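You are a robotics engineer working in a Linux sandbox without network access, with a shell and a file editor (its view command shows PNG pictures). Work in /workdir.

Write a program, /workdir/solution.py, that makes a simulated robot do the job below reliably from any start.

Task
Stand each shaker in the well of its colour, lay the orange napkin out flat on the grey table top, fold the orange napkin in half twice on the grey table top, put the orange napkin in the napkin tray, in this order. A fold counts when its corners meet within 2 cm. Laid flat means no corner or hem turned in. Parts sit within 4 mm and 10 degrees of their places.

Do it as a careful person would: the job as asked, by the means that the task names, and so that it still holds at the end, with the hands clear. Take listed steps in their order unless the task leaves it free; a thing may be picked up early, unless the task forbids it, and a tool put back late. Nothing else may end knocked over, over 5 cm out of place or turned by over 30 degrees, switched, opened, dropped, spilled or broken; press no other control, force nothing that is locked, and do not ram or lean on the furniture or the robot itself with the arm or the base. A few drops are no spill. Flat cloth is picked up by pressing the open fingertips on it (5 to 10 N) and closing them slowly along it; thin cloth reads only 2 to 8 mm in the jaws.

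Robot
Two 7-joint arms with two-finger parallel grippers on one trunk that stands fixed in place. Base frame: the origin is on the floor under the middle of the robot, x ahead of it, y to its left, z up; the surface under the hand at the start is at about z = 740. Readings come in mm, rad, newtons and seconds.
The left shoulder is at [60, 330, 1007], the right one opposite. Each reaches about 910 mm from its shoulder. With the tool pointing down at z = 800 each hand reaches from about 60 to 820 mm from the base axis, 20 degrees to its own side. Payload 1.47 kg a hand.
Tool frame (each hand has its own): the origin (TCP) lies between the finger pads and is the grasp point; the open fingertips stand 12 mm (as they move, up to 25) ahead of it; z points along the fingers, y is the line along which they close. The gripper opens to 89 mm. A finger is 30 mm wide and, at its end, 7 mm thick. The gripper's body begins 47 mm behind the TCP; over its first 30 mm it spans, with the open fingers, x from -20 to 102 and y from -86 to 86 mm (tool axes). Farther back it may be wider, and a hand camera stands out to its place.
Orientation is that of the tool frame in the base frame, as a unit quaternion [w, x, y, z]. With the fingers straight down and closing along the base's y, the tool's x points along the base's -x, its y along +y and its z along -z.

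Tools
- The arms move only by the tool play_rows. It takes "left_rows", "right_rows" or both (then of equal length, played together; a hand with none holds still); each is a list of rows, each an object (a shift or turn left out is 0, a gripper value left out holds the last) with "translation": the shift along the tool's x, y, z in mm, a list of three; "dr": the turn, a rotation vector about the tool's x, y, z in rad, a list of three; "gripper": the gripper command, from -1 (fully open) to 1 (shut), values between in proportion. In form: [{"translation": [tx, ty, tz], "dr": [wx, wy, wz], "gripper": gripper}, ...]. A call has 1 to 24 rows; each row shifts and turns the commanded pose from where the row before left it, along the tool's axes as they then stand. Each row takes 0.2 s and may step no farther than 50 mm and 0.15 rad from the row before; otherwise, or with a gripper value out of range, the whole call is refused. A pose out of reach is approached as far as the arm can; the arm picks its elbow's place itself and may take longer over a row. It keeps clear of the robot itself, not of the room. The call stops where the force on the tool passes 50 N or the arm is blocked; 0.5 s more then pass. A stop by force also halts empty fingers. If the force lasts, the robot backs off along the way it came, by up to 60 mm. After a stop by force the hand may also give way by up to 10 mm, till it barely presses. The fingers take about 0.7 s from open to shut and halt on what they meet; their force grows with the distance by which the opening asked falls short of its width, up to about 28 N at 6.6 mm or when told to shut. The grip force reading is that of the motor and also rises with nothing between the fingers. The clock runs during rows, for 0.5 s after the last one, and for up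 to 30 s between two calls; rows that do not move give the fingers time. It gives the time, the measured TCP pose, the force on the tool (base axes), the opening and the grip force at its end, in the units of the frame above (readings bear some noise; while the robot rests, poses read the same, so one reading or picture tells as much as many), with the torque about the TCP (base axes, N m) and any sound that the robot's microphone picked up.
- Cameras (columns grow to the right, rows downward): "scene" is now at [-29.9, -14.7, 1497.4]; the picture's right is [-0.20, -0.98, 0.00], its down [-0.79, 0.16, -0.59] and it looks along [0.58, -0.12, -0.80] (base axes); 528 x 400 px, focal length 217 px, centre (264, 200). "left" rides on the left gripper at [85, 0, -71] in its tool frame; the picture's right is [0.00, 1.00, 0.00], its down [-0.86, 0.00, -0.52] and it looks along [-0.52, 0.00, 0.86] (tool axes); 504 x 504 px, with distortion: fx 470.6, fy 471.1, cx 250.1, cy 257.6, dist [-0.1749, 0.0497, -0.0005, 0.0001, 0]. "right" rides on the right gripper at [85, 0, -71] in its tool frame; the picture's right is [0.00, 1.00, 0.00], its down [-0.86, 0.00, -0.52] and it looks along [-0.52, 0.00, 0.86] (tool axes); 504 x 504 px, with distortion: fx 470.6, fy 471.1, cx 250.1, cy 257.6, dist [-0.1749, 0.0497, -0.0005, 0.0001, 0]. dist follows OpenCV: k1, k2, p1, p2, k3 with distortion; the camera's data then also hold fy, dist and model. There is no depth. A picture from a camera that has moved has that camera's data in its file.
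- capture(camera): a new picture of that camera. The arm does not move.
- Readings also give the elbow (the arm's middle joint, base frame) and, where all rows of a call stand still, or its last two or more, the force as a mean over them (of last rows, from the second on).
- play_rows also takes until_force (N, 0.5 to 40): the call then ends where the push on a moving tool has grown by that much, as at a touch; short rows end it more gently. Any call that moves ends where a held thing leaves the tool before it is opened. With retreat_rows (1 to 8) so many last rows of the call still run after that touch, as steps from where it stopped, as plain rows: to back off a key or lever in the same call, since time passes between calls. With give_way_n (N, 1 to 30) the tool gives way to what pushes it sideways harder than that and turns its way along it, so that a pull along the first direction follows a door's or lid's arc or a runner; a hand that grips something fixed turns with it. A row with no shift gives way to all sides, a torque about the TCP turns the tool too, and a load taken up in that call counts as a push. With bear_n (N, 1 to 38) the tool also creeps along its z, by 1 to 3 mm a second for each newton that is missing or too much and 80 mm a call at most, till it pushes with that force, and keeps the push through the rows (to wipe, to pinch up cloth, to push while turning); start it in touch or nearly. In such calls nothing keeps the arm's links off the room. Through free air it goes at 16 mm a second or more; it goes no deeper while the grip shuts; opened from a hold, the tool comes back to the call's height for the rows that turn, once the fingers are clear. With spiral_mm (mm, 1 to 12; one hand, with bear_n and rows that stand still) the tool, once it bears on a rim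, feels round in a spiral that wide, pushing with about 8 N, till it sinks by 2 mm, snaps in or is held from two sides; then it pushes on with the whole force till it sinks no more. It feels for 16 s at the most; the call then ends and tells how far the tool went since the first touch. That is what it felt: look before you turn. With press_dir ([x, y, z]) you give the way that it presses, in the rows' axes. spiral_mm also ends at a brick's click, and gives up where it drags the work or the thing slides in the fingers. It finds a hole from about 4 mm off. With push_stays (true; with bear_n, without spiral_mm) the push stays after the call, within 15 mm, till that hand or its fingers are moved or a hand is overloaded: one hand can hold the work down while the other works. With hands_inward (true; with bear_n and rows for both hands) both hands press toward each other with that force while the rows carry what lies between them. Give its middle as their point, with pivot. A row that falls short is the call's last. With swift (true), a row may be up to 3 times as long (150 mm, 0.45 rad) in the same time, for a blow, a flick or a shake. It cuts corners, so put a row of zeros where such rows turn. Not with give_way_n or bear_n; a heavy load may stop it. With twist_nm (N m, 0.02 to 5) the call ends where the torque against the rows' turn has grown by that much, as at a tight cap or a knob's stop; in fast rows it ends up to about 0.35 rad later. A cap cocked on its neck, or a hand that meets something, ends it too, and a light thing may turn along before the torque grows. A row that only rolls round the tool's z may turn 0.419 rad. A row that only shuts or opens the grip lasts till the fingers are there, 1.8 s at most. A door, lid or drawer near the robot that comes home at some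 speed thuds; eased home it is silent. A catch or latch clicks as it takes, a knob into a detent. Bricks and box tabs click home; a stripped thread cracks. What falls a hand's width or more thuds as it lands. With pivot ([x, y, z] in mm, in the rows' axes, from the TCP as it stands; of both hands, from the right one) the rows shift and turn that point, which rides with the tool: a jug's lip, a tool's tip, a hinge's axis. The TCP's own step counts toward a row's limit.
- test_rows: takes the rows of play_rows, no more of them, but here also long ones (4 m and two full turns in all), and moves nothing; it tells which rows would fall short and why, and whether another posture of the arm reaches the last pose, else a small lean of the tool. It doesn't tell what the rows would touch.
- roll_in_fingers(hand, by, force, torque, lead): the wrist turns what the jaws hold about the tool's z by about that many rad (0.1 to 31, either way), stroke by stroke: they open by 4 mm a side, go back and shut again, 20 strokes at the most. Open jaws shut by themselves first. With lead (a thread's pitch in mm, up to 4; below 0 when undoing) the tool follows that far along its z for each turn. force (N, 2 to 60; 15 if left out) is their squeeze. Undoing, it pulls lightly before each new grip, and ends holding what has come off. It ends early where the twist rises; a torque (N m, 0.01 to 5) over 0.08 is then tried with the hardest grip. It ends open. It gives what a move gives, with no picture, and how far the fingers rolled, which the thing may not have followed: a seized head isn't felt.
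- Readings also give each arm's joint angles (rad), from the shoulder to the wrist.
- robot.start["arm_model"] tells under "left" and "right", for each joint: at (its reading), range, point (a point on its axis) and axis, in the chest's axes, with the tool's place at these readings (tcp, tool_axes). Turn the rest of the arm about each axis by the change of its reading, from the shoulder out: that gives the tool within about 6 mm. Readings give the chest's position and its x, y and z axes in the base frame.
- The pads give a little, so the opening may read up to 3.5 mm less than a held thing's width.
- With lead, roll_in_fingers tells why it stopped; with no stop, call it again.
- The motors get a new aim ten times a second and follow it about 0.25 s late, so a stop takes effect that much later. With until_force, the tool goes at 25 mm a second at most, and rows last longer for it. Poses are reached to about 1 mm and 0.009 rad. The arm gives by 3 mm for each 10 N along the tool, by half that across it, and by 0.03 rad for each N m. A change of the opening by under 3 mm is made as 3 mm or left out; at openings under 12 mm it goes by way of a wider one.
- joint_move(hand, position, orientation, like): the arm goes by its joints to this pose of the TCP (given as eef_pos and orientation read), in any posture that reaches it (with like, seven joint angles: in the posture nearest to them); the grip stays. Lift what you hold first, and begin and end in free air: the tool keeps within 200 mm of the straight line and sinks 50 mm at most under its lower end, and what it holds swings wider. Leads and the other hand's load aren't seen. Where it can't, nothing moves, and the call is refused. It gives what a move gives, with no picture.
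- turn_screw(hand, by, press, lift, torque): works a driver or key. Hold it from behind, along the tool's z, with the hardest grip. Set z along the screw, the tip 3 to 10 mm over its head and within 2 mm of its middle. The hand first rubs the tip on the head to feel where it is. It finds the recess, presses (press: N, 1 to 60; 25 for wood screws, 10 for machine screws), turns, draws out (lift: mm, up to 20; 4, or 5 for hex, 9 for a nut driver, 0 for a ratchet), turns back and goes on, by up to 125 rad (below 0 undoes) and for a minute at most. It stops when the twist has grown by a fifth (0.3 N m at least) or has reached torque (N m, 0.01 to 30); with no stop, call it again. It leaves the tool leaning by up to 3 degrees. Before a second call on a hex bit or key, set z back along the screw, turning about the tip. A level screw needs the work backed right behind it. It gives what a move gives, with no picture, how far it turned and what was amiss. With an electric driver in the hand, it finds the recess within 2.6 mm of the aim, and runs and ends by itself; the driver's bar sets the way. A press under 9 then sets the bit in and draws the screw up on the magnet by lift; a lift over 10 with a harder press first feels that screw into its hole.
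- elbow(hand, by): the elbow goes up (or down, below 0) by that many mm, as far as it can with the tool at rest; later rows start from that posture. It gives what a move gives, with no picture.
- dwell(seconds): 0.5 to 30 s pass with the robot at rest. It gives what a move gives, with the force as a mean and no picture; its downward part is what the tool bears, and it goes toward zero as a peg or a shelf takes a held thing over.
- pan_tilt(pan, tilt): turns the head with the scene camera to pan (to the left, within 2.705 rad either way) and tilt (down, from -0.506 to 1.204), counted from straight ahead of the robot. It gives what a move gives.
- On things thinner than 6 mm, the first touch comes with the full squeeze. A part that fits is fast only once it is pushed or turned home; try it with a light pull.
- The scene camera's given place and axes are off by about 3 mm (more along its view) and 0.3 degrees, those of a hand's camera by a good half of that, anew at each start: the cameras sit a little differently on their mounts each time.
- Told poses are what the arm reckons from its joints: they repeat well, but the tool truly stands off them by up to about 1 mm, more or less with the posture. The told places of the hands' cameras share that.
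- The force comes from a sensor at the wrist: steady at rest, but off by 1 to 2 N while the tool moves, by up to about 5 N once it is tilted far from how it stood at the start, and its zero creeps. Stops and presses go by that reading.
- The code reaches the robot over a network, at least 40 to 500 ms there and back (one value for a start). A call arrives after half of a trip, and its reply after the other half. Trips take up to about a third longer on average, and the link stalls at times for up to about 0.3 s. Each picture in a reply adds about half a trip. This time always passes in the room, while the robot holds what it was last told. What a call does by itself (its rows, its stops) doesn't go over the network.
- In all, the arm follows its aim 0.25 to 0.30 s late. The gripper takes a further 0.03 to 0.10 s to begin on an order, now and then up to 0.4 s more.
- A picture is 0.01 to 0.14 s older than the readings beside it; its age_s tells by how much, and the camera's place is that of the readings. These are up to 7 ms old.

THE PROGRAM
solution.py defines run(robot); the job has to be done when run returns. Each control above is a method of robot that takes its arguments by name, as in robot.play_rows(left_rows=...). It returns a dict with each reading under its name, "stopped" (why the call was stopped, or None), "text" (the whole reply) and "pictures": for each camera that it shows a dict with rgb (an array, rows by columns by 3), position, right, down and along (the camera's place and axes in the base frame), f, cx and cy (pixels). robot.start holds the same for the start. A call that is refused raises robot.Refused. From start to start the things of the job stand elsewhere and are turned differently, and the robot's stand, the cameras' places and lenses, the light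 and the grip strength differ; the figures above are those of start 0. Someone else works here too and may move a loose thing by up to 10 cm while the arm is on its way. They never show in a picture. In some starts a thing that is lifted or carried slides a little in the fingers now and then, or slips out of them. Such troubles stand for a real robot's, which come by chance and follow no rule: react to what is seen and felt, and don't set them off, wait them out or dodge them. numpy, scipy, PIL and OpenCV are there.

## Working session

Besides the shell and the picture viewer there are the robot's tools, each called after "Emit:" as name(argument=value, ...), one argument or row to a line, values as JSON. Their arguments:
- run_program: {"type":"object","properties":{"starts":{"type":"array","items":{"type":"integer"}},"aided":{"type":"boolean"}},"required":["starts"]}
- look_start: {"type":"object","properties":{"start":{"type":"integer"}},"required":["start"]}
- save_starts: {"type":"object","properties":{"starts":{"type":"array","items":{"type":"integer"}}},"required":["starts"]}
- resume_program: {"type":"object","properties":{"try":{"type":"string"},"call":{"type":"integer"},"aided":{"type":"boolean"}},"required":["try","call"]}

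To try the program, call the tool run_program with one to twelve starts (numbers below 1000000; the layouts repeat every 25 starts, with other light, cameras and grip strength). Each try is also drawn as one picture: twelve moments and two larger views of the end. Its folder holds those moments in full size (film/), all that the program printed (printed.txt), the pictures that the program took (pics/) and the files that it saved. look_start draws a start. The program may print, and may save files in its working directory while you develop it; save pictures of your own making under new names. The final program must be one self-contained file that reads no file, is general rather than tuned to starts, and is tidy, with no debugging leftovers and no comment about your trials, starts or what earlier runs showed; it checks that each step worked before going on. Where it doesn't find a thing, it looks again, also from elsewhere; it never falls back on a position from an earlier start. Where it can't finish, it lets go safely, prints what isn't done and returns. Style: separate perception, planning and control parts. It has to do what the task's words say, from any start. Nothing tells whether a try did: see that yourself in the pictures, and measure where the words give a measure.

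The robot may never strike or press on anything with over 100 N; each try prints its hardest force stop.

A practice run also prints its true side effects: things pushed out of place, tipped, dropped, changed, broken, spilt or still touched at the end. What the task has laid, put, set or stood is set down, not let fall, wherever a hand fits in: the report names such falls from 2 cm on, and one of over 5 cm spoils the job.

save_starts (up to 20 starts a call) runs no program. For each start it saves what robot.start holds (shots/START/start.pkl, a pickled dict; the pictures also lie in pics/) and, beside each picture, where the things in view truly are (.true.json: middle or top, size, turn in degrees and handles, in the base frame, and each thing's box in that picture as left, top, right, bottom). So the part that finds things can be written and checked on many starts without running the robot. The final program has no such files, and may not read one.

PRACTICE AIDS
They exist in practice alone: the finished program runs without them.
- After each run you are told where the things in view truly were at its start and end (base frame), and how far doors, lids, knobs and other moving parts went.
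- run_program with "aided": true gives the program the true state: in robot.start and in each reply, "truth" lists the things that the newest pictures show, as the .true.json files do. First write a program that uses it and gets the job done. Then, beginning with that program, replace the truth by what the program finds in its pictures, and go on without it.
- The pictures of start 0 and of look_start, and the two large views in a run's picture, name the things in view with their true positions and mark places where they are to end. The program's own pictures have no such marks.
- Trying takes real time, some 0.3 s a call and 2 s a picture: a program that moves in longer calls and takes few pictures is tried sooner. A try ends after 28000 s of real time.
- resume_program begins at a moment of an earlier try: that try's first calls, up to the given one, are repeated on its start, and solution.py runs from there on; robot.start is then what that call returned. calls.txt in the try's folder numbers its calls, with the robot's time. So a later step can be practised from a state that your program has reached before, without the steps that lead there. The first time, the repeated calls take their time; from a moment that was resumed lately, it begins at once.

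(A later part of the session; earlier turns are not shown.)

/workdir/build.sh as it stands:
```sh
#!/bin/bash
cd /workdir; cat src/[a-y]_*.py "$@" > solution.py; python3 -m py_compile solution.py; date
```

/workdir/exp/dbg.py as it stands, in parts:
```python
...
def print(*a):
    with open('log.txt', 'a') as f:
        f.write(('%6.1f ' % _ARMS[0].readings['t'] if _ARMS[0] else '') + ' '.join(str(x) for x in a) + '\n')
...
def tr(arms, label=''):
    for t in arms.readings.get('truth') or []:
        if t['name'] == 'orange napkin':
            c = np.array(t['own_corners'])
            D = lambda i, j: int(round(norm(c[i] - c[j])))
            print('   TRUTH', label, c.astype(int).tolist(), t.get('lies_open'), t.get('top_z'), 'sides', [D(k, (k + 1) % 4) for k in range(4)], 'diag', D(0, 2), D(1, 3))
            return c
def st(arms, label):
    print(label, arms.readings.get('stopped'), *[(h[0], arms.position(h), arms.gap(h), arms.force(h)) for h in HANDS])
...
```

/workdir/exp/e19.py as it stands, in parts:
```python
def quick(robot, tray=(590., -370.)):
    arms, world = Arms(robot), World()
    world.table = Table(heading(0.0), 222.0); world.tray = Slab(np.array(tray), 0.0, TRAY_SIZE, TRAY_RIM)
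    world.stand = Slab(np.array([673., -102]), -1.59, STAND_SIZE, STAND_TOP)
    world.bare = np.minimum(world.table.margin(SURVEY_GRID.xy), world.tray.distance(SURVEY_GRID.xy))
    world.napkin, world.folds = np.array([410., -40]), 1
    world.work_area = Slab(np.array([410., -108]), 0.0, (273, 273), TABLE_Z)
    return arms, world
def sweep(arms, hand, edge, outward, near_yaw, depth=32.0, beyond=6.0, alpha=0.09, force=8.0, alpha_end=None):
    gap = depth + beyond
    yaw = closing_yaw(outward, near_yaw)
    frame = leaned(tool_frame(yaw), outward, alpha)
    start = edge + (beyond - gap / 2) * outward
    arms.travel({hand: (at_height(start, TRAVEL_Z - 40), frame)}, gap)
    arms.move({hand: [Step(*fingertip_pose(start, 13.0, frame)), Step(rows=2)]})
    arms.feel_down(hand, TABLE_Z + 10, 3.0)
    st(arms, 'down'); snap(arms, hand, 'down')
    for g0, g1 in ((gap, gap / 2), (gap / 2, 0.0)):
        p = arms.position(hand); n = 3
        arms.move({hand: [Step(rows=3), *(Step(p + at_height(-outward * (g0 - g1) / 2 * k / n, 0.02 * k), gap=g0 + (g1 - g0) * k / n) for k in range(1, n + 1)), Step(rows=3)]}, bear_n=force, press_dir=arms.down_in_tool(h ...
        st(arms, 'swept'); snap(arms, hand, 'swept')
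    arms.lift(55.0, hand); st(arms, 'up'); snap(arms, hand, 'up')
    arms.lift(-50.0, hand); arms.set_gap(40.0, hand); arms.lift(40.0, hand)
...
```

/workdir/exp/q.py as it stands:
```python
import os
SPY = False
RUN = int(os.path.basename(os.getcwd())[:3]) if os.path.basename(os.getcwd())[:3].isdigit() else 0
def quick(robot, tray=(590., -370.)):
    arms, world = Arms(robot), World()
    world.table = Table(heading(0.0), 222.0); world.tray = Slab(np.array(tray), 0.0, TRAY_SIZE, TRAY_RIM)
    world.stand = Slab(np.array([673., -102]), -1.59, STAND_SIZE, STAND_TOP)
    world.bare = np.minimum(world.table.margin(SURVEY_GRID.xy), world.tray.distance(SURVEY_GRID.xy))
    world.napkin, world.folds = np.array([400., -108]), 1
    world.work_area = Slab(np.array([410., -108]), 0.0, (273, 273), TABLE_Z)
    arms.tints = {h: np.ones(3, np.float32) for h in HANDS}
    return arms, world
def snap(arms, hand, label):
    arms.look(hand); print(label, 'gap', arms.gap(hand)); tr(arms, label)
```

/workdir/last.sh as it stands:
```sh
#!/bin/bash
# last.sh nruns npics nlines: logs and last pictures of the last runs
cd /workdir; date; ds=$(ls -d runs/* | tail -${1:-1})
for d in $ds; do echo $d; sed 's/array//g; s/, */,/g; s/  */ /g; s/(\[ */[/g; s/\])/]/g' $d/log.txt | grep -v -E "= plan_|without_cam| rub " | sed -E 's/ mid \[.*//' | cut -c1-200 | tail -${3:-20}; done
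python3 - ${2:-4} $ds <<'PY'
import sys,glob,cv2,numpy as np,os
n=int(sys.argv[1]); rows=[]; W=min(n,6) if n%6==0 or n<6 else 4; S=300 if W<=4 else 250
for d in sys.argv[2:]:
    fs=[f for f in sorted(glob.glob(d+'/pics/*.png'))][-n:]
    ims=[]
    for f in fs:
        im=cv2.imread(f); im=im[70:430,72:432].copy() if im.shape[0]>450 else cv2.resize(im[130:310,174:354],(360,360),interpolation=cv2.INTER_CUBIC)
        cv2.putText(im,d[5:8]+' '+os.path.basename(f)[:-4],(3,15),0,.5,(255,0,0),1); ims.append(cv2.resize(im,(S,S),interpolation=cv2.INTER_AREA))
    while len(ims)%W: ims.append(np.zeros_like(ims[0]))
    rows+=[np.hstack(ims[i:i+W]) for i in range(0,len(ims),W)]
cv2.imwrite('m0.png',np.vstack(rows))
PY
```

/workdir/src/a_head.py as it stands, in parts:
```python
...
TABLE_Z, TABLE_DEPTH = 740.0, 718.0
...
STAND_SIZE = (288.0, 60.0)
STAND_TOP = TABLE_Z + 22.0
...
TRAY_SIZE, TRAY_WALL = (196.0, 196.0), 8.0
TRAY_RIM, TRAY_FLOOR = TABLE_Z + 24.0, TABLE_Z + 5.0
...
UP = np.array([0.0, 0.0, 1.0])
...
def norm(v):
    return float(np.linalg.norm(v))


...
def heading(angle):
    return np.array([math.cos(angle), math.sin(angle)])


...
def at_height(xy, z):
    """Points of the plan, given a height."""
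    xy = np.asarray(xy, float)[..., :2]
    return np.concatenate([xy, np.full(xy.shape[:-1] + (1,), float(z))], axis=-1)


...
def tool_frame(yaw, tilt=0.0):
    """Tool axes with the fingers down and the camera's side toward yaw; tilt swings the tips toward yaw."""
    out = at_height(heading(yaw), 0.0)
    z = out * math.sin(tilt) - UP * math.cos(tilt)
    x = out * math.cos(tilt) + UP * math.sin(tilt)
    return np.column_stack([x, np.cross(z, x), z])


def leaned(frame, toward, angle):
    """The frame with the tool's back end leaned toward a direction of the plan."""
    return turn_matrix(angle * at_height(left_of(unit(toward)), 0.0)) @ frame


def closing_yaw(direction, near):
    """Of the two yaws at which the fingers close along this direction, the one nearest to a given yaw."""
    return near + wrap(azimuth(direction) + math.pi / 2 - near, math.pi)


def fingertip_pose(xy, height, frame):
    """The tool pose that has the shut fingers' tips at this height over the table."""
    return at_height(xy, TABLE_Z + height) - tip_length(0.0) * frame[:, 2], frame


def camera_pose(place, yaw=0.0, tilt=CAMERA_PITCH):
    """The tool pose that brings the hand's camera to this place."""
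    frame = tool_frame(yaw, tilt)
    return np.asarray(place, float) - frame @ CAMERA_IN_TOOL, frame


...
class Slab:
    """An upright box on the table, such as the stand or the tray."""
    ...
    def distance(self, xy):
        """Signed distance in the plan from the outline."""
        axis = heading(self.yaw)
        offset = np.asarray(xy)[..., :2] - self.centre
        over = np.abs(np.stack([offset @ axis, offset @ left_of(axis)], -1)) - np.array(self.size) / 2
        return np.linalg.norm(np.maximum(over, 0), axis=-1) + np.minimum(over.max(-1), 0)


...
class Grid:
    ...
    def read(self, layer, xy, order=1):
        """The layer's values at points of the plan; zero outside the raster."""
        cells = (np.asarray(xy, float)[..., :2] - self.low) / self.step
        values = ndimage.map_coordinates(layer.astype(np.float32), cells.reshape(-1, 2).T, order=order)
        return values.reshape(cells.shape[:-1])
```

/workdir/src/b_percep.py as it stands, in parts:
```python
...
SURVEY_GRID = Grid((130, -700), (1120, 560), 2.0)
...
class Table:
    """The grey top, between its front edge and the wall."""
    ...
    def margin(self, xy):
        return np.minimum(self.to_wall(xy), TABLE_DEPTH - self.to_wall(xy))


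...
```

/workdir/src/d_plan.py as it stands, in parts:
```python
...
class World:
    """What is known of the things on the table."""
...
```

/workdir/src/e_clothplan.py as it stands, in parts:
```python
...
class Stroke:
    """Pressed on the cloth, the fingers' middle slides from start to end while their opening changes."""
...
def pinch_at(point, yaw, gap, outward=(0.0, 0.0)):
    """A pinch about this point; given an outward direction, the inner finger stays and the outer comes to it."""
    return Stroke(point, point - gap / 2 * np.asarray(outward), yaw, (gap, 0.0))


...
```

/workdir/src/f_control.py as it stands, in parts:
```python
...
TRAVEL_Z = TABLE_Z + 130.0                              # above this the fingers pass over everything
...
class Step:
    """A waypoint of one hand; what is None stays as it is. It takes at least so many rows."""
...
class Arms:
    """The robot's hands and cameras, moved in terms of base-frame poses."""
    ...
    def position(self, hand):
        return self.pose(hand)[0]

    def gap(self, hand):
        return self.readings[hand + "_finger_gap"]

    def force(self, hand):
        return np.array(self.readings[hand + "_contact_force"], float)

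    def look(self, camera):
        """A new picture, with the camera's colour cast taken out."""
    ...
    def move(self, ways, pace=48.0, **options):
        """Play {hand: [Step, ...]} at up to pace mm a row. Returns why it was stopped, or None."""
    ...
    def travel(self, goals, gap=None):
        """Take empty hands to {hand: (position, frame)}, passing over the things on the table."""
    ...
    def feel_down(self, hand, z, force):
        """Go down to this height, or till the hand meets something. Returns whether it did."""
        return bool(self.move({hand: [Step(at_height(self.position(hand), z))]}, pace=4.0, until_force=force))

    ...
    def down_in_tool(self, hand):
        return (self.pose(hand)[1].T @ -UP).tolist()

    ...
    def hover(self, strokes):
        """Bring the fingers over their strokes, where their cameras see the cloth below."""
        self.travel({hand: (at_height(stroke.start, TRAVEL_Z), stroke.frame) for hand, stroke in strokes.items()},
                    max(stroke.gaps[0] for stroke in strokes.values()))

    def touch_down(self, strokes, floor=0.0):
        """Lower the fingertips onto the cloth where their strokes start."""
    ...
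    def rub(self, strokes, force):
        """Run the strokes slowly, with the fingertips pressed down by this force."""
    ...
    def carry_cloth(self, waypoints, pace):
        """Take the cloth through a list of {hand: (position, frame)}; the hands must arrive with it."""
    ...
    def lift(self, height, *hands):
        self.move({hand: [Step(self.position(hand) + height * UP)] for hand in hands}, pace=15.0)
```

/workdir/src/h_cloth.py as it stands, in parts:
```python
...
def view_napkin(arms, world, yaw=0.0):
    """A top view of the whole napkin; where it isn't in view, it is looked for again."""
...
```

View /workdir/m0.png

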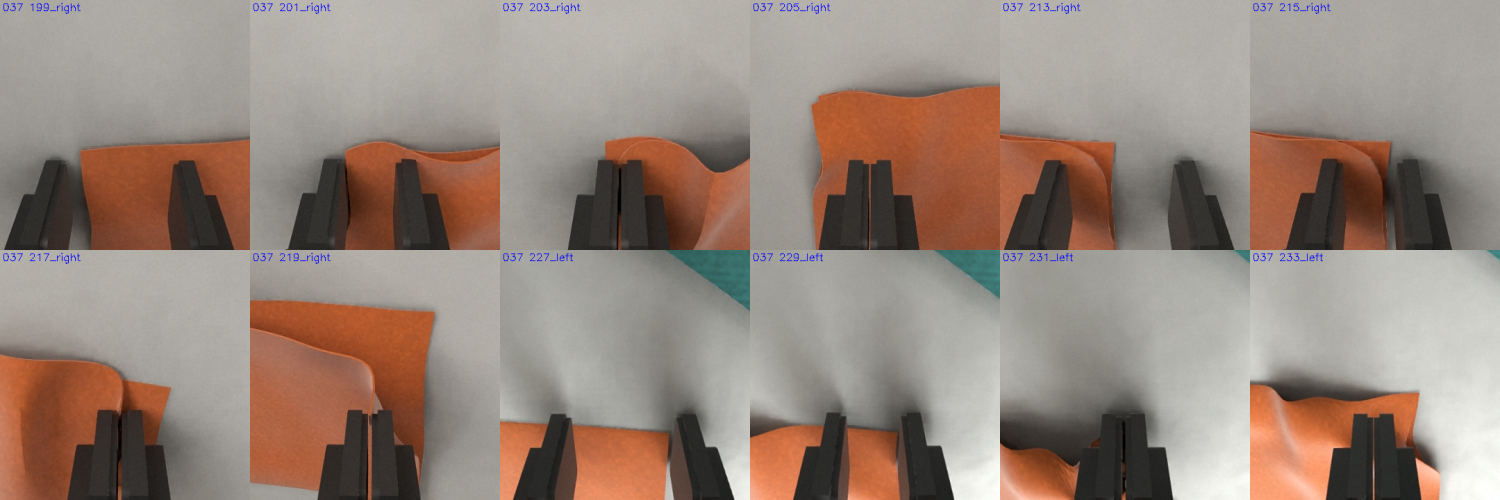

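```bash
cd /workdir; python3 - <<'EOF'
s=open('exp/e19.py').read()
s=s[:s.index("    arms.lift(55.0, hand)")]+'''    finish(arms, hand)
def finish(arms, hand):
    p = arms.position(hand)
    arms.lift(55.0, hand); st(arms, 'up'); snap(arms, hand, 'up')
    arms.move({hand: [Step(p + 8 * UP), Step(gap=40.0), Step(p + 60 * UP)]}, pace=15.0)
def pinch(arms, hand, point, yaw, gap, force):
    s = {hand: pinch_at(np.array(point), yaw, gap)}
    arms.hover(s); arms.touch_down(s); st(arms, 'down'); snap(arms, hand, 'down')
    for g in ((gap, gap / 2), (gap / 2, 0.0)):
        arms.rub({hand: Stroke(s[hand].start, s[hand].end, yaw, g)}, force); st(arms, 'swept'); snap(arms, hand, 'swept')
    finish(arms, hand)
def run(robot):
    arms, world = quick(robot)
    if RUN == 38:
        sweep(arms, 'right', np.array([549., -92.]), heading(0.0), -1.57, alpha=0.05, depth=36.0)
        pinch(arms, 'right', (312., -90.), -1.57, 50.0, 25.0)
    else:
        pinch(arms, 'right', (410., -88.), -1.57, 56.0, 28.0)
        sweep(arms, 'right', np.array([549., -92.]), heading(0.0), -1.57, alpha=0.04, depth=46.0, force=12.0)
'''
open('exp/e19.py','w').write(s)
EOF
./build.sh exp/dbg.py exp/q.py exp/e19.py
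```

```text
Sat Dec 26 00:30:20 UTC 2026
```

Emit:
resume_program(
  try="035_start2",
  call=153,
  aided=true,
)

```text
start 2: the program ran to its end; ended at 335 s after 22 calls; force stops 2, the hardest at 76 N; side effects: table napkin is still touched; picture: runs/038_start2/film.png
truly, at the start (base frame, mm): cruet stand middle [673.0, -102.0, 751.0], turned -91.0 degrees; paprika shaker middle [475.0, 7.0, 772.0], turned -10.0 degrees; garlic shaker middle [466.0, -67.0, 772.0], turned 72.0 degrees; parsley shaker middle [473.0, -139.0, 772.0], turned -88.0 degrees; pepper shaker middle [772.0, -175.0, 772.0], turned 21.0 degrees; sea salt shaker middle [578.0, -206.0, 772.0], turned -91.0 degrees; orange napkin middle [344.0, -351.0, 756.0], its own corners [[287.0, -282.0, 742.0], [277.0, -430.0, 743.0], [402.0, -436.0, 741.0], [391.0, -257.0, 741.0]], 36% lying open; grey table top top [580.0, 175.0, 740.0], turned 90.0 degrees; napkin tray top [590.0, -370.0, 745.0], turned -90.0 degrees; napkin tray middle [590.0, -370.0, 752.0], turned -90.0 degrees; teal t-shirt middle [491.0, 310.0, 742.0], its own corners (two of the hem, then the upper outer ends) [[259.0, 144.0, 742.0], [259.0, 477.0, 742.0], [606.0, 563.0, 743.0], [606.0, 58.0, 743.0]], the middle of its top edge [694.0, 310.0, 742.0], 100% lying open
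truly, at the end (base frame, mm): cruet stand middle [673.0, -102.0, 751.0], turned -91.0 degrees; paprika shaker middle [675.0, 10.0, 780.0], turned 11.0 degrees; garlic shaker middle [674.0, -47.0, 780.0], turned 94.0 degrees; parsley shaker middle [673.0, -103.0, 780.0], turned -43.0 degrees; pepper shaker middle [673.0, -158.0, 780.0], turned 75.0 degrees; sea salt shaker middle [671.0, -214.0, 780.0], turned -34.0 degrees; orange napkin middle [409.0, -57.0, 743.0], its own corners [[308.0, -104.0, 740.0], [323.0, -101.0, 741.0], [528.0, -133.0, 741.0], [529.0, -129.0, 741.0]], 45% lying open; grey table top top [580.0, 175.0, 740.0], turned 90.0 degrees; teal t-shirt middle [491.0, 310.0, 742.0], its own corners (two of the hem, then the upper outer ends) [[259.0, 144.0, 742.0], [259.0, 477.0, 742.0], [606.0, 563.0, 743.0], [606.0, 58.0, 743.0]], the middle of its top edge [694.0, 310.0, 742.0], 100% lying open; napkin tray middle [590.0, -370.0, 752.0], turned -90.0 degrees
```

Emit:
resume_program(
  try="035_start2",
  call=153,
  aided=true,
)

```text
start 2: the program ran to its end; ended at 376 s after 22 calls; force stops 1, the hardest at 70 N; side effects: none; picture: runs/039_start2/film.png
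truly, at the start (base frame, mm): cruet stand middle [673.0, -102.0, 751.0], turned -91.0 degrees; paprika shaker middle [475.0, 7.0, 772.0], turned -10.0 degrees; garlic shaker middle [466.0, -67.0, 772.0], turned 72.0 degrees; parsley shaker middle [473.0, -139.0, 772.0], turned -88.0 degrees; pepper shaker middle [772.0, -175.0, 772.0], turned 21.0 degrees; sea salt shaker middle [578.0, -206.0, 772.0], turned -91.0 degrees; orange napkin middle [344.0, -351.0, 756.0], its own corners [[287.0, -282.0, 742.0], [277.0, -430.0, 743.0], [402.0, -436.0, 741.0], [391.0, -257.0, 741.0]], 36% lying open; grey table top top [580.0, 175.0, 740.0], turned 90.0 degrees; napkin tray top [590.0, -370.0, 745.0], turned -90.0 degrees; napkin tray middle [590.0, -370.0, 752.0], turned -90.0 degrees; teal t-shirt middle [491.0, 310.0, 742.0], its own corners (two of the hem, then the upper outer ends) [[259.0, 144.0, 742.0], [259.0, 477.0, 742.0], [606.0, 563.0, 743.0], [606.0, 58.0, 743.0]], the middle of its top edge [694.0, 310.0, 742.0], 100% lying open
truly, at the end (base frame, mm): cruet stand middle [673.0, -102.0, 751.0], turned -91.0 degrees; paprika shaker middle [675.0, 10.0, 780.0], turned 11.0 degrees; garlic shaker middle [674.0, -47.0, 780.0], turned 94.0 degrees; sea salt shaker middle [671.0, -214.0, 780.0], turned -34.0 degrees; orange napkin middle [449.0, -41.0, 747.0], its own corners [[393.0, -123.0, 741.0], [409.0, -119.0, 746.0], [458.0, -119.0, 742.0], [456.0, -116.0, 741.0]], 26% lying open; grey table top top [580.0, 175.0, 740.0], turned 90.0 degrees; napkin tray top [590.0, -370.0, 745.0], turned -90.0 degrees; teal t-shirt middle [491.0, 310.0, 742.0], its own corners (two of the hem, then the upper outer ends) [[259.0, 144.0, 742.0], [259.0, 477.0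, 742.0], [606.0, 563.0, 743.0], [606.0, 58.0, 743.0]], the middle of its top edge [694.0, 310.0, 742.0], 100% lying open; napkin tray middle [590.0, -370.0, 752.0], turned -90.0 degrees
```

```bash
cd /workdir; ./last.sh 2 8 50 | sed -E "s/stopped in row.*(got|one)//; s/\('l',[^)]*\)//" | grep -v ' gap '
```

```text
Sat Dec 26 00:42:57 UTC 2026
runs/038_start2
 300.2 down  ('l',[526.7,60.2,821.1],18.
 300.2 TRUTH down [[273,-109,741],[280,-105,746],[551,-111,742],[548,-108,741]] 0.52 747.0 sides [9,271,4,275] diag 278 268
 303.5 swept None  ('r',[528.4,-91.5,767.4],20.4,[1.5,0.1,7.5])
 303.5 TRUTH swept [[280,-113,741],[287,-109,746],[536,-110,743],[537,-105,740]] 0.5 757.0 sides [9,249,6,257] diag 256 250
 306.8 swept None  ('r',[518.3,-91.7,767.5],2.8,[0.7,-0.6,9.6])
 306.8 TRUTH swept [[280,-112,741],[287,-109,746],[517,-110,744],[521,-101,740]] 0.48 760.0 sides [9,230,11,241] diag 237 234
 309.0 up None  ('r',[514.5,-92.5,817. ],2.8,[-0.5,0.1,-0.5])
 309.0 TRUTH up [[278,-110,741],[286,-107,746],[513,-111,793],[524,-95,780]] 0.45 808.0 sides [10,232,23,250] diag 241 241
 318.4 down  ('l',[526.7,60.2,821.1],18.
 318.4 TRUTH down [[278,-109,741],[286,-108,741],[543,-115,741],[546,-111,741]] 0.5 756.0 sides [8,257,5,268] diag 265 260
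 323.4 swept None  ('r',[315.2,-87.2,751.8],52.0,[-0.4,-0.2,22.7])
 323.4 TRUTH swept [[306,-108,740],[314,-102,741],[526,-131,741],[527,-127,741]] 0.45 761.0 sides [10,214,4,222] diag 221 214
 330.1 STOPPED 
 330.1 swept  ('l',[526.6,60.2,821.1],18
 330.1 TRUTH swept [[304,-108,740],[313,-105,744],[525,-134,741],[526,-129,741]] 0.45 767.0 sides [10,214,5,223] diag 223 214
 332.8 STOPPED 
 332.8 up   ('r',[316.6,-87.2,768.2],3.2,[-0.2,0.4,
 332.8 TRUTH up [[300,-111,741],[315,-107,742],[525,-134,741],[526,-129,741]] 0.45 763.0 sides [16,212,5,227] diag 226 212
 334.8 STOPPED 
runs/039_start2
 300.2 down  ('l',[526.7,60.2,821.1],18.
 300.2 TRUTH down [[273,-109,741],[280,-105,746],[550,-111,742],[547,-108,741]] 0.51 747.0 sides [9,270,4,274] diag 277 267
 324.7 swept None  ('r',[412.7,-84. ,726.9],79.2,[-1.9,-2.5,27.6])
 324.7 TRUTH swept [[301,-112,741],[317,-110,747],[526,-121,742],[524,-118,741]] 0.44 761.0 sides [17,209,4,223] diag 225 207
 352.8 swept None  ('r',[412.7,-83.9,726.9],79.2,[-2.3,-2.9,27.9])
 352.8 TRUTH swept [[301,-112,741],[317,-110,747],[526,-121,742],[524,-118,741]] 0.44 761.0 sides [17,209,4,223] diag 225 207
 355.4 STOPPED 
 355.4 up   ('r',[409.2,-87.2,768.5],6.4,[0.2,0.3,-
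 355.4 TRUTH up [[291,-111,741],[311,-113,746],[526,-123,741],[526,-120,741]] 0.44 767.0 sides [21,215,3,235] diag 235 215
 357.5 STOPPED 
 363.5 down  ('l',[526.7,60.2,821.1],18.
 363.5 TRUTH down [[386,-130,741],[403,-125,746],[455,-123,742],[453,-121,741]] 0.27 765.0 sides [18,52,3,68] diag 69 50
 366.8 swept None  ('r',[520.5,-90.6,766.9],26.8,[-0.3,-0.3,13.1])
 366.8 TRUTH swept [[396,-131,741],[413,-126,745],[460,-123,742],[459,-120,741]] 0.27 764.0 sides [18,47,3,64] diag 65 47
 370.0 swept None  ('r',[507.8,-90.4,767.9],2.4,[0.5,1. ,13. ])
 370.0 TRUTH swept [[393,-123,741],[410,-119,746],[456,-119,742],[454,-116,741]] 0.25 762.0 sides [18,46,4,61] diag 63 44
 372.3 up None  ('r',[504.7,-91.4,815.2],2.0,[-0.6,0.4,-0.7])
 372.3 TRUTH up [[393,-123,741],[410,-119,746],[458,-119,742],[457,-116,741]] 0.25 804.0 sides [18,48,3,64] diag 65 47
```

View /workdir/m0.png

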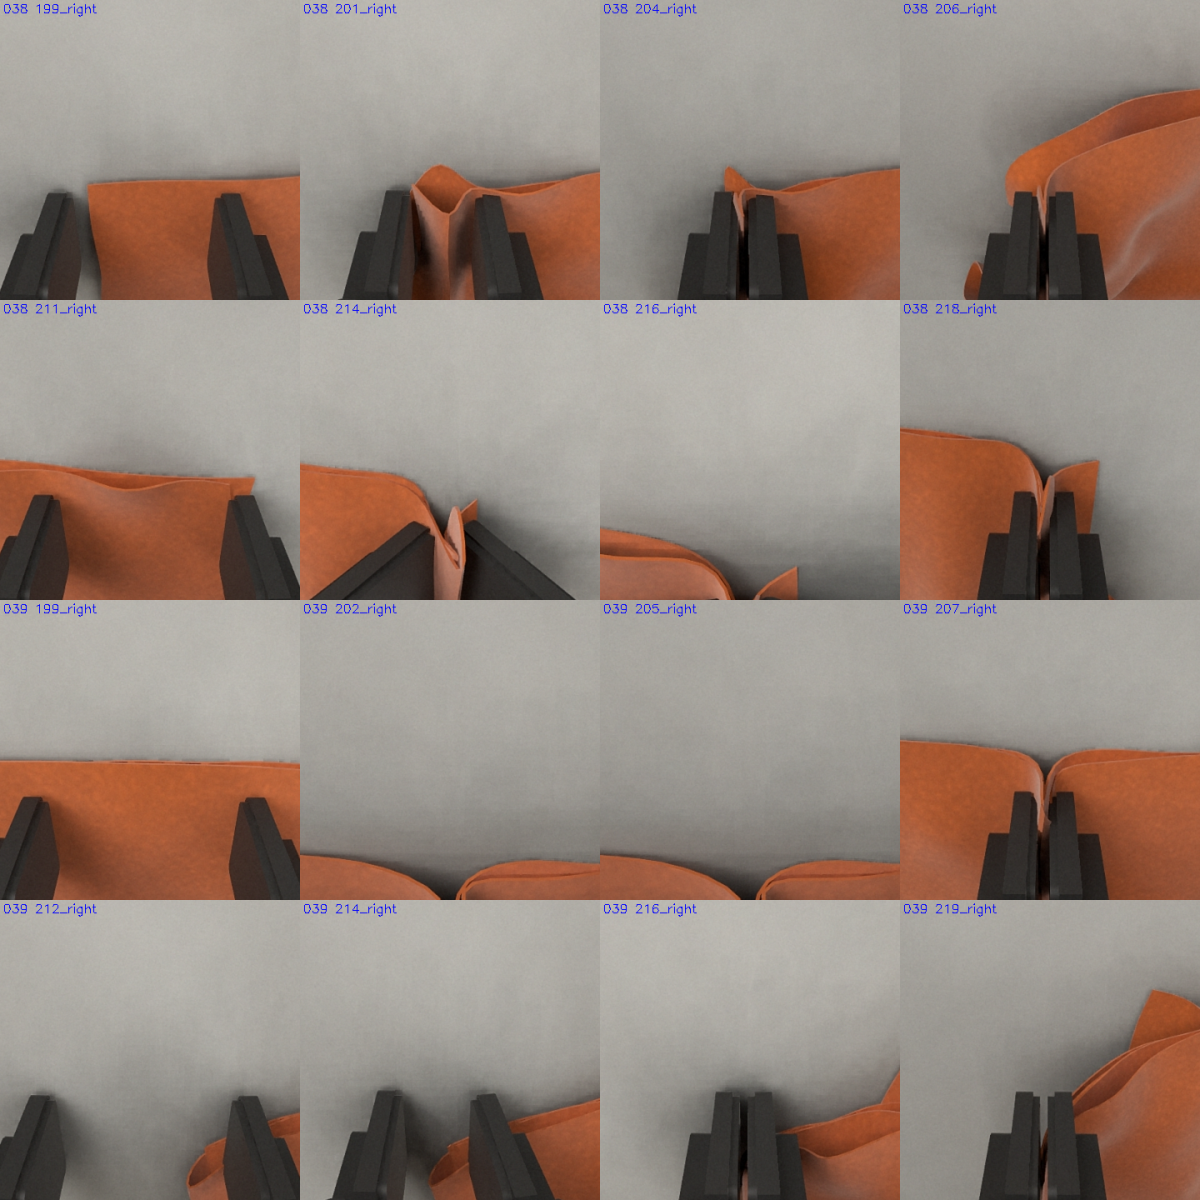

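```bash
cd /workdir; cat > exp/e20.py <<'EOF'
def quick(robot, tray=(590., -370.)):
    arms, world = Arms(robot), World()
    world.table = Table(heading(0.0), 222.0); world.tray = Slab(np.array(tray), 0.0, TRAY_SIZE, TRAY_RIM)
    world.stand = Slab(np.array([673., -102]), -1.59, STAND_SIZE, STAND_TOP)
    world.bare = np.minimum(world.table.margin(SURVEY_GRID.xy), world.tray.distance(SURVEY_GRID.xy))
    world.napkin, world.folds = np.array([410., -40]), 1
    world.work_area = Slab(np.array([410., -108]), 0.0, (273, 273), TABLE_Z)
    return arms, world
def cs(arms):
    return np.array([t['own_corners'] for t in arms.readings['truth'] if t['name'] == 'orange napkin'][0])
def pinch(arms, hand, point, yaw, gap, force, tilt):
    s = {hand: Stroke(np.array(point), np.array(point), yaw, (gap, 0.0), -tilt)}
    arms.travel({hand: (at_height(point, 800), s[hand].frame)}, gap) if arms.position(hand)[2] > 830 or norm(arms.position(hand)[:2] - point) > 150 else None
    arms.touch_down(s); arms.look(hand); c0 = cs(arms)
    arms.rub(s, force); arms.look(hand); c1 = cs(arms); g = arms.gap(hand); z = arms.position(hand)[2] - s[hand].rise - 25.2 * math.cos(tilt)
    p = arms.position(hand)
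    arms.lift(45.0, hand); arms.look(hand); c2 = cs(arms)
    print('RESULT', point, gap, force, tilt, 'z %.1f' % z, 'gap', g, arms.gap(hand), 'moved L', (c1 - c0)[[0, 3], 0], 'T', (c1 - c0)[[1, 2], 0], 'lifted L', (c2 - c0)[[0, 3], 0], 'T', (c2 - c0)[[1, 2], 0])
    arms.move({hand: [Step(p + 3 * UP)]}, pace=15.0)
    arms.rub({hand: Stroke(np.array(point), np.array(point), yaw, (0.0, gap + 4), -tilt)}, 5.0)
    arms.lift(25.0, hand)
def run(robot):
    arms, world = quick(robot)
    pinch(arms, 'right', (410., -84.), -1.57, 50.0, 13.0, 0.35)
    pinch(arms, 'right', (335., -84.), -1.57, 50.0, 10.0, 0.35)
    pinch(arms, 'right', (487., -84.), -1.57, 50.0, 15.0, 0.0)
    pinch(arms, 'right', (400., -80.), -1.57, 60.0, 13.0, 0.5)
EOF
./build.sh exp/dbg.py exp/q.py exp/e20.py
```

```text
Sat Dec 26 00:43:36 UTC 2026
```

Emit:
resume_program(
  try="035_start2",
  call=153,
  aided=true,
)

```text
start 2: the program ran to its end; ended at 393 s after 42 calls; force stops 0; side effects: none; picture: runs/040_start2/film.png
truly, at the start (base frame, mm): cruet stand middle [673.0, -102.0, 751.0], turned -91.0 degrees; paprika shaker middle [475.0, 7.0, 772.0], turned -10.0 degrees; garlic shaker middle [466.0, -67.0, 772.0], turned 72.0 degrees; parsley shaker middle [473.0, -139.0, 772.0], turned -88.0 degrees; pepper shaker middle [772.0, -175.0, 772.0], turned 21.0 degrees; sea salt shaker middle [578.0, -206.0, 772.0], turned -91.0 degrees; orange napkin middle [344.0, -351.0, 756.0], its own corners [[287.0, -282.0, 742.0], [277.0, -430.0, 743.0], [402.0, -436.0, 741.0], [391.0, -257.0, 741.0]], 36% lying open; grey table top top [580.0, 175.0, 740.0], turned 90.0 degrees; napkin tray top [590.0, -370.0, 745.0], turned -90.0 degrees; napkin tray middle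 [590.0, -370.0, 752.0], turned -90.0 degrees; teal t-shirt middle [491.0, 310.0, 742.0], its own corners (two of the hem, then the upper outer ends) [[259.0, 144.0, 742.0], [259.0, 477.0, 742.0], [606.0, 563.0, 743.0], [606.0, 58.0, 743.0]], the middle of its top edge [694.0, 310.0, 742.0], 100% lying open
truly, at the end (base frame, mm): cruet stand middle [673.0, -102.0, 751.0], turned -91.0 degrees; paprika shaker middle [675.0, 10.0, 780.0], turned 11.0 degrees; garlic shaker middle [674.0, -47.0, 780.0], turned 94.0 degrees; parsley shaker middle [673.0, -103.0, 780.0], turned -43.0 degrees; pepper shaker middle [673.0, -158.0, 780.0], turned 75.0 degrees; sea salt shaker middle [671.0, -214.0, 780.0], turned -34.0 degrees; orange napkin middle [424.0, -65.0, 746.0], its own corners [[310.0, -121.0, 741.0], [326.0, -122.0, 748.0], [514.0, -149.0, 747.0], [536.0, -133.0, 741.0]], 42% lying open; grey table top top [580.0, 175.0, 740.0], turned 90.0 degrees; teal t-shirt middle [491.0, 310.0, 742.0], its own corners (two of the hem, then the upper outer ends) [[259.0, 144.0, 742.0], [259.0, 477.0, 742.0], [606.0, 563.0, 743.0], [606.0, 58.0, 743.0]], the middle of its top edge [694.0, 310.0, 742.0], 100% lying open; napkin tray middle [590.0, -370.0, 752.0], turned -90.0 degrees
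```

```bash
cd /workdir; ./last.sh 1 12 50 | sed -E "s/stopped in row.*(got|one)//; s/\('l',[^)]*\)//"
```

```text
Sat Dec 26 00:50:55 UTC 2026
runs/040_start2
 312.9 RESULT (410.0,-84.0) 50.0 13.0 0.35 z 741.6 gap 7.6 2.4 moved L [ 23. -17.] T [ 31. -38.] lifted L [ 28. -29.] T [ 49. -59.]
 336.3 RESULT (335.0,-84.0) 50.0 10.0 0.35 z 741.1 gap 5.2 3.2 moved L [26. 4.] T [25. 4.] lifted L [62. 2.] T [26. 3.]
 359.5 RESULT (487.0,-84.0) 50.0 15.0 0.0 z 740.7 gap 3.2 2.4 moved L [-2. -2.] T [ 1. -5.] lifted L [ -2. -37.] T [11. -6.]
 380.0 RESULT (400.0,-80.0) 60.0 13.0 0.5 z 740.9 gap 12.0 10.0 moved L [ 27. -19.] T [ 32. -17.] lifted L [ 18. -37.] T [ 35. -35.]
```

View /workdir/m0.png

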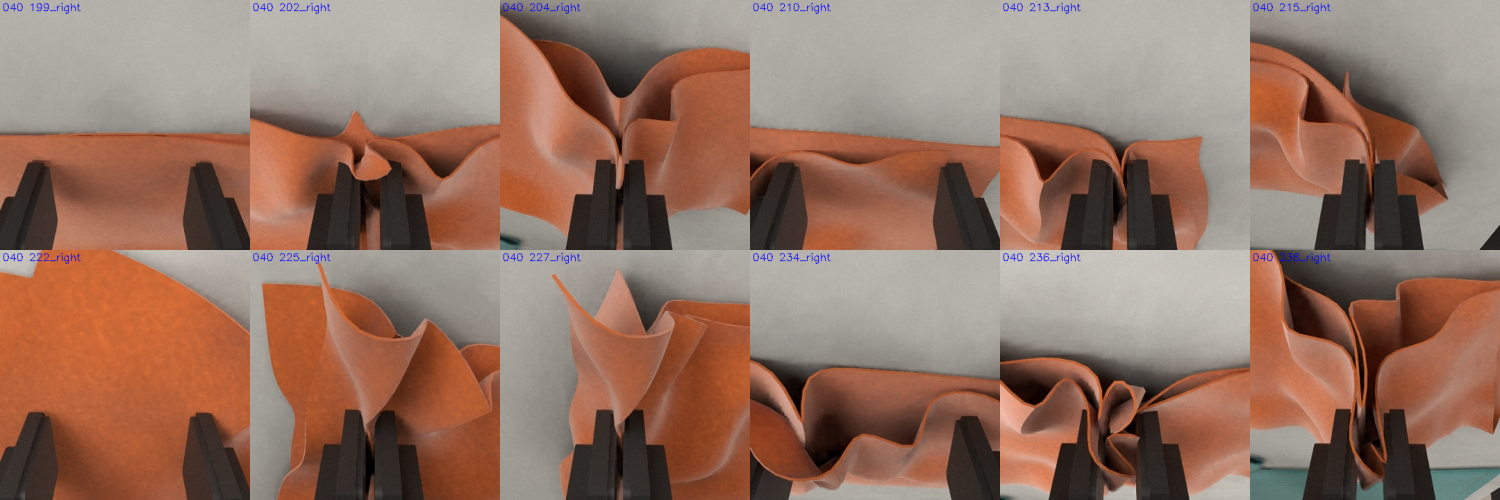

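```bash
cd /workdir; cat > exp/e21.py <<'EOF'
def quick(robot, tray=(590., -370.)):
    arms, world = Arms(robot), World()
    world.table = Table(heading(0.0), 222.0); world.tray = Slab(np.array(tray), 0.0, TRAY_SIZE, TRAY_RIM)
    world.stand = Slab(np.array([673., -102]), -1.59, STAND_SIZE, STAND_TOP)
    world.bare = np.minimum(world.table.margin(SURVEY_GRID.xy), world.tray.distance(SURVEY_GRID.xy))
    world.napkin, world.folds = np.array([410., -40]), 1
    world.work_area = Slab(np.array([410., -108]), 0.0, (273, 273), TABLE_Z)
    return arms, world
def cs(arms):
    return np.array([t['own_corners'] for t in arms.readings['truth'] if t['name'] == 'orange napkin'][0])
def s1(arms, hand, label, cam=None):
    arms.look(cam or hand); print(label, arms.position(hand), arms.gap(hand), arms.force(hand)); tr(arms, label)
def sweep(arms, hand, edge, outward, near_yaw, depth=52.0, beyond=6.0, alpha=0.035, force=10.0):
    gap = depth + beyond
    yaw = closing_yaw(outward, near_yaw)
    frame = leaned(tool_frame(yaw), outward, alpha)
    start = edge + (beyond - gap / 2) * outward
    arms.travel({hand: (at_height(start, TRAVEL_Z - 40), frame)}, gap)
    arms.move({hand: [Step(*fingertip_pose(start, 13.0, frame)), Step(rows=2)]})
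    arms.feel_down(hand, TABLE_Z + 10, 3.0)
    for g0, g1 in ((gap, gap / 2), (gap / 2, 0.0)):
        p = arms.position(hand); n = 5
        arms.move({hand: [Step(rows=3), *(Step(p + at_height(-outward * (g0 - g1) / 2 * k / n, 0.02 * k), gap=g0 + (g1 - g0) * k / n) for k in range(1, n + 1)), Step(rows=3)]}, bear_n=force, press_dir=arms.down_in_tool(hand))
        s1(arms, hand, 'swept')
    return tool_frame(yaw)
def run(robot):
    arms, world = quick(robot)
    h, y, d = 'right', -41.0, 52.0
    arms.travel({'left': camera_pose((400, 230, 1050), -1.57 + 0.6, 1.0)}, 89.0)
    f = sweep(arms, h, np.array([273., y]), heading(math.pi), -1.57, depth=d)
    P = lambda x, z: {h: fingertip_pose(np.array([x, y]), z, f)}
    H = 273 - d
    arms.carry_cloth([P(330, 40)], 15.0); s1(arms, h, 'up')
    arms.carry_cloth([P(350, 150), P(300, H + 25), P(255, H + 20)], 25.0); s1(arms, h, 'hang'); arms.look('left')
    arms.carry_cloth([P(290, H), P(400, 0.87 * H), P(470, 0.65 * H), P(505, 0.45 * H)], 18.0); s1(arms, h, 'half', 'left')
    c = cs(arms); far = c[np.argsort(c[:, 2])[:2]]; x0 = far[:, 0].mean(); print('free end', far)
    fold = x0 + 136; r = 136 - d
    arms.carry_cloth([P(fold + 10, r + 5), P(fold - 0.5 * r, 0.8 * r), P(fold - 0.85 * r, 0.45 * r), P(fold - r, 9.0)], 14.0); s1(arms, h, 'laid', 'left'); arms.look(h)
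    p = arms.position(h)
    arms.move({h: [Step(p + (-4 * k, 0, 0.02 * k), gap=8.0 * k) for k in range(1, 9)] + [Step(rows=2)]}); s1(arms, h, 'opened')
    arms.lift(50.0, h)
    world.napkin, world.folds = np.array([x0 + 68, y]), 2
    view_napkin(arms, world)
EOF
./build.sh exp/dbg.py exp/q.py exp/e21.py
```

```text
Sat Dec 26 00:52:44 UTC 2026
```

Emit:
resume_program(
  try="035_start2",
  call=153,
  aided=true,
)

```text
start 2: the program crashed; ended at 298 s after 3 calls; force stops 0; side effects: none; picture: runs/041_start2/film.png
truly, at the start (base frame, mm): cruet stand middle [673.0, -102.0, 751.0], turned -91.0 degrees; paprika shaker middle [475.0, 7.0, 772.0], turned -10.0 degrees; garlic shaker middle [466.0, -67.0, 772.0], turned 72.0 degrees; parsley shaker middle [473.0, -139.0, 772.0], turned -88.0 degrees; pepper shaker middle [772.0, -175.0, 772.0], turned 21.0 degrees; sea salt shaker middle [578.0, -206.0, 772.0], turned -91.0 degrees; orange napkin middle [344.0, -351.0, 756.0], its own corners [[287.0, -282.0, 742.0], [277.0, -430.0, 743.0], [402.0, -436.0, 741.0], [391.0, -257.0, 741.0]], 36% lying open; grey table top top [580.0, 175.0, 740.0], turned 90.0 degrees; napkin tray top [590.0, -370.0, 745.0], turned -90.0 degrees; napkin tray middle [590.0, -370.0, 752.0], turned -90.0 degrees; teal t-shirt middle [491.0, 310.0, 742.0], its own corners (two of the hem, then the upper outer ends) [[259.0, 144.0, 742.0], [259.0, 477.0, 742.0], [606.0, 563.0, 743.0], [606.0, 58.0, 743.0]], the middle of its top edge [694.0, 310.0, 742.0], 100% lying open
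truly, at the end (base frame, mm): cruet stand middle [673.0, -102.0, 751.0], turned -91.0 degrees; orange napkin middle [411.0, -47.0, 741.0], its own corners [[273.0, -109.0, 741.0], [280.0, -105.0, 746.0], [550.0, -111.0, 742.0], [547.0, -108.0, 741.0]], 51% lying open; grey table top top [580.0, 175.0, 740.0], turned 90.0 degrees; teal t-shirt middle [491.0, 310.0, 742.0], its own corners (two of the hem, then the upper outer ends) [[259.0, 144.0, 742.0], [259.0, 477.0, 742.0], [606.0, 563.0, 743.0], [606.0, 58.0, 743.0]], the middle of its top edge [694.0, 310.0, 742.0], 100% lying open
Traceback (most recent call last):
  File "solution.py", line 1372, in swing
    self._take(self.robot.joint_move(hand=hand, position=[float(v) for v in position],
               ~~~~~~~~~~~~~~~~~~~~~^^^^^^^^^^^^^^^^^^^^^^^^^^^^^^^^^^^^^^^^^^^^^^^^^^
Refused: it found no way there; nothing moved

The above exception was the direct cause of the following exception:

Traceback (most recent call last):
  File "solution.py", line 2136, in run
    arms.travel({'left': camera_pose((400, 230, 1050), -1.57 + 0.6, 1.0)}, 89.0)
    ~~~~~~~~~~~^^^^^^^^^^^^^^^^^^^^^^^^^^^^^^^^^^^^^^^^^^^^^^^^^^^^^^^^^^^^^^^^^
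  File "solution.py", line 1389, in travel
    self.swing(hand, at_height(position, max(position[2], TRAVEL_Z + 60)), frame)
    ~~~~~~~~~~^^^^^^^^^^^^^^^^^^^^^^^^^^^^^^^^^^^^^^^^^^^^^^^^^^^^^^^^^^^^^^^^^^^
  File "solution.py", line 1375, in swing
    raise Trouble(f"the {hand} arm cannot get there: {refusal}") from refusal
<run_path>.Trouble: the left arm cannot get there: it found no way there; nothing moved
```

```bash
cd /workdir; ./last.sh 1 12 50 | sed -E "s/stopped in row.*(got|one)//"
```

```text
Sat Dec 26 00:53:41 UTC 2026
runs/041_start2
 296.1 STOPPED Traceback (most recent call last):
  File "<stdin>", line 11, in <module>
    return _nx.concatenate(arrs, 0, dtype=dtype, casting=casting)
           ~~~~~~~~~~~~~~~^^^^^^^^^^^^^^^^^^^^^^^^^^^^^^^^^^^^^^^
ValueError: need at least one array to concatenate
```

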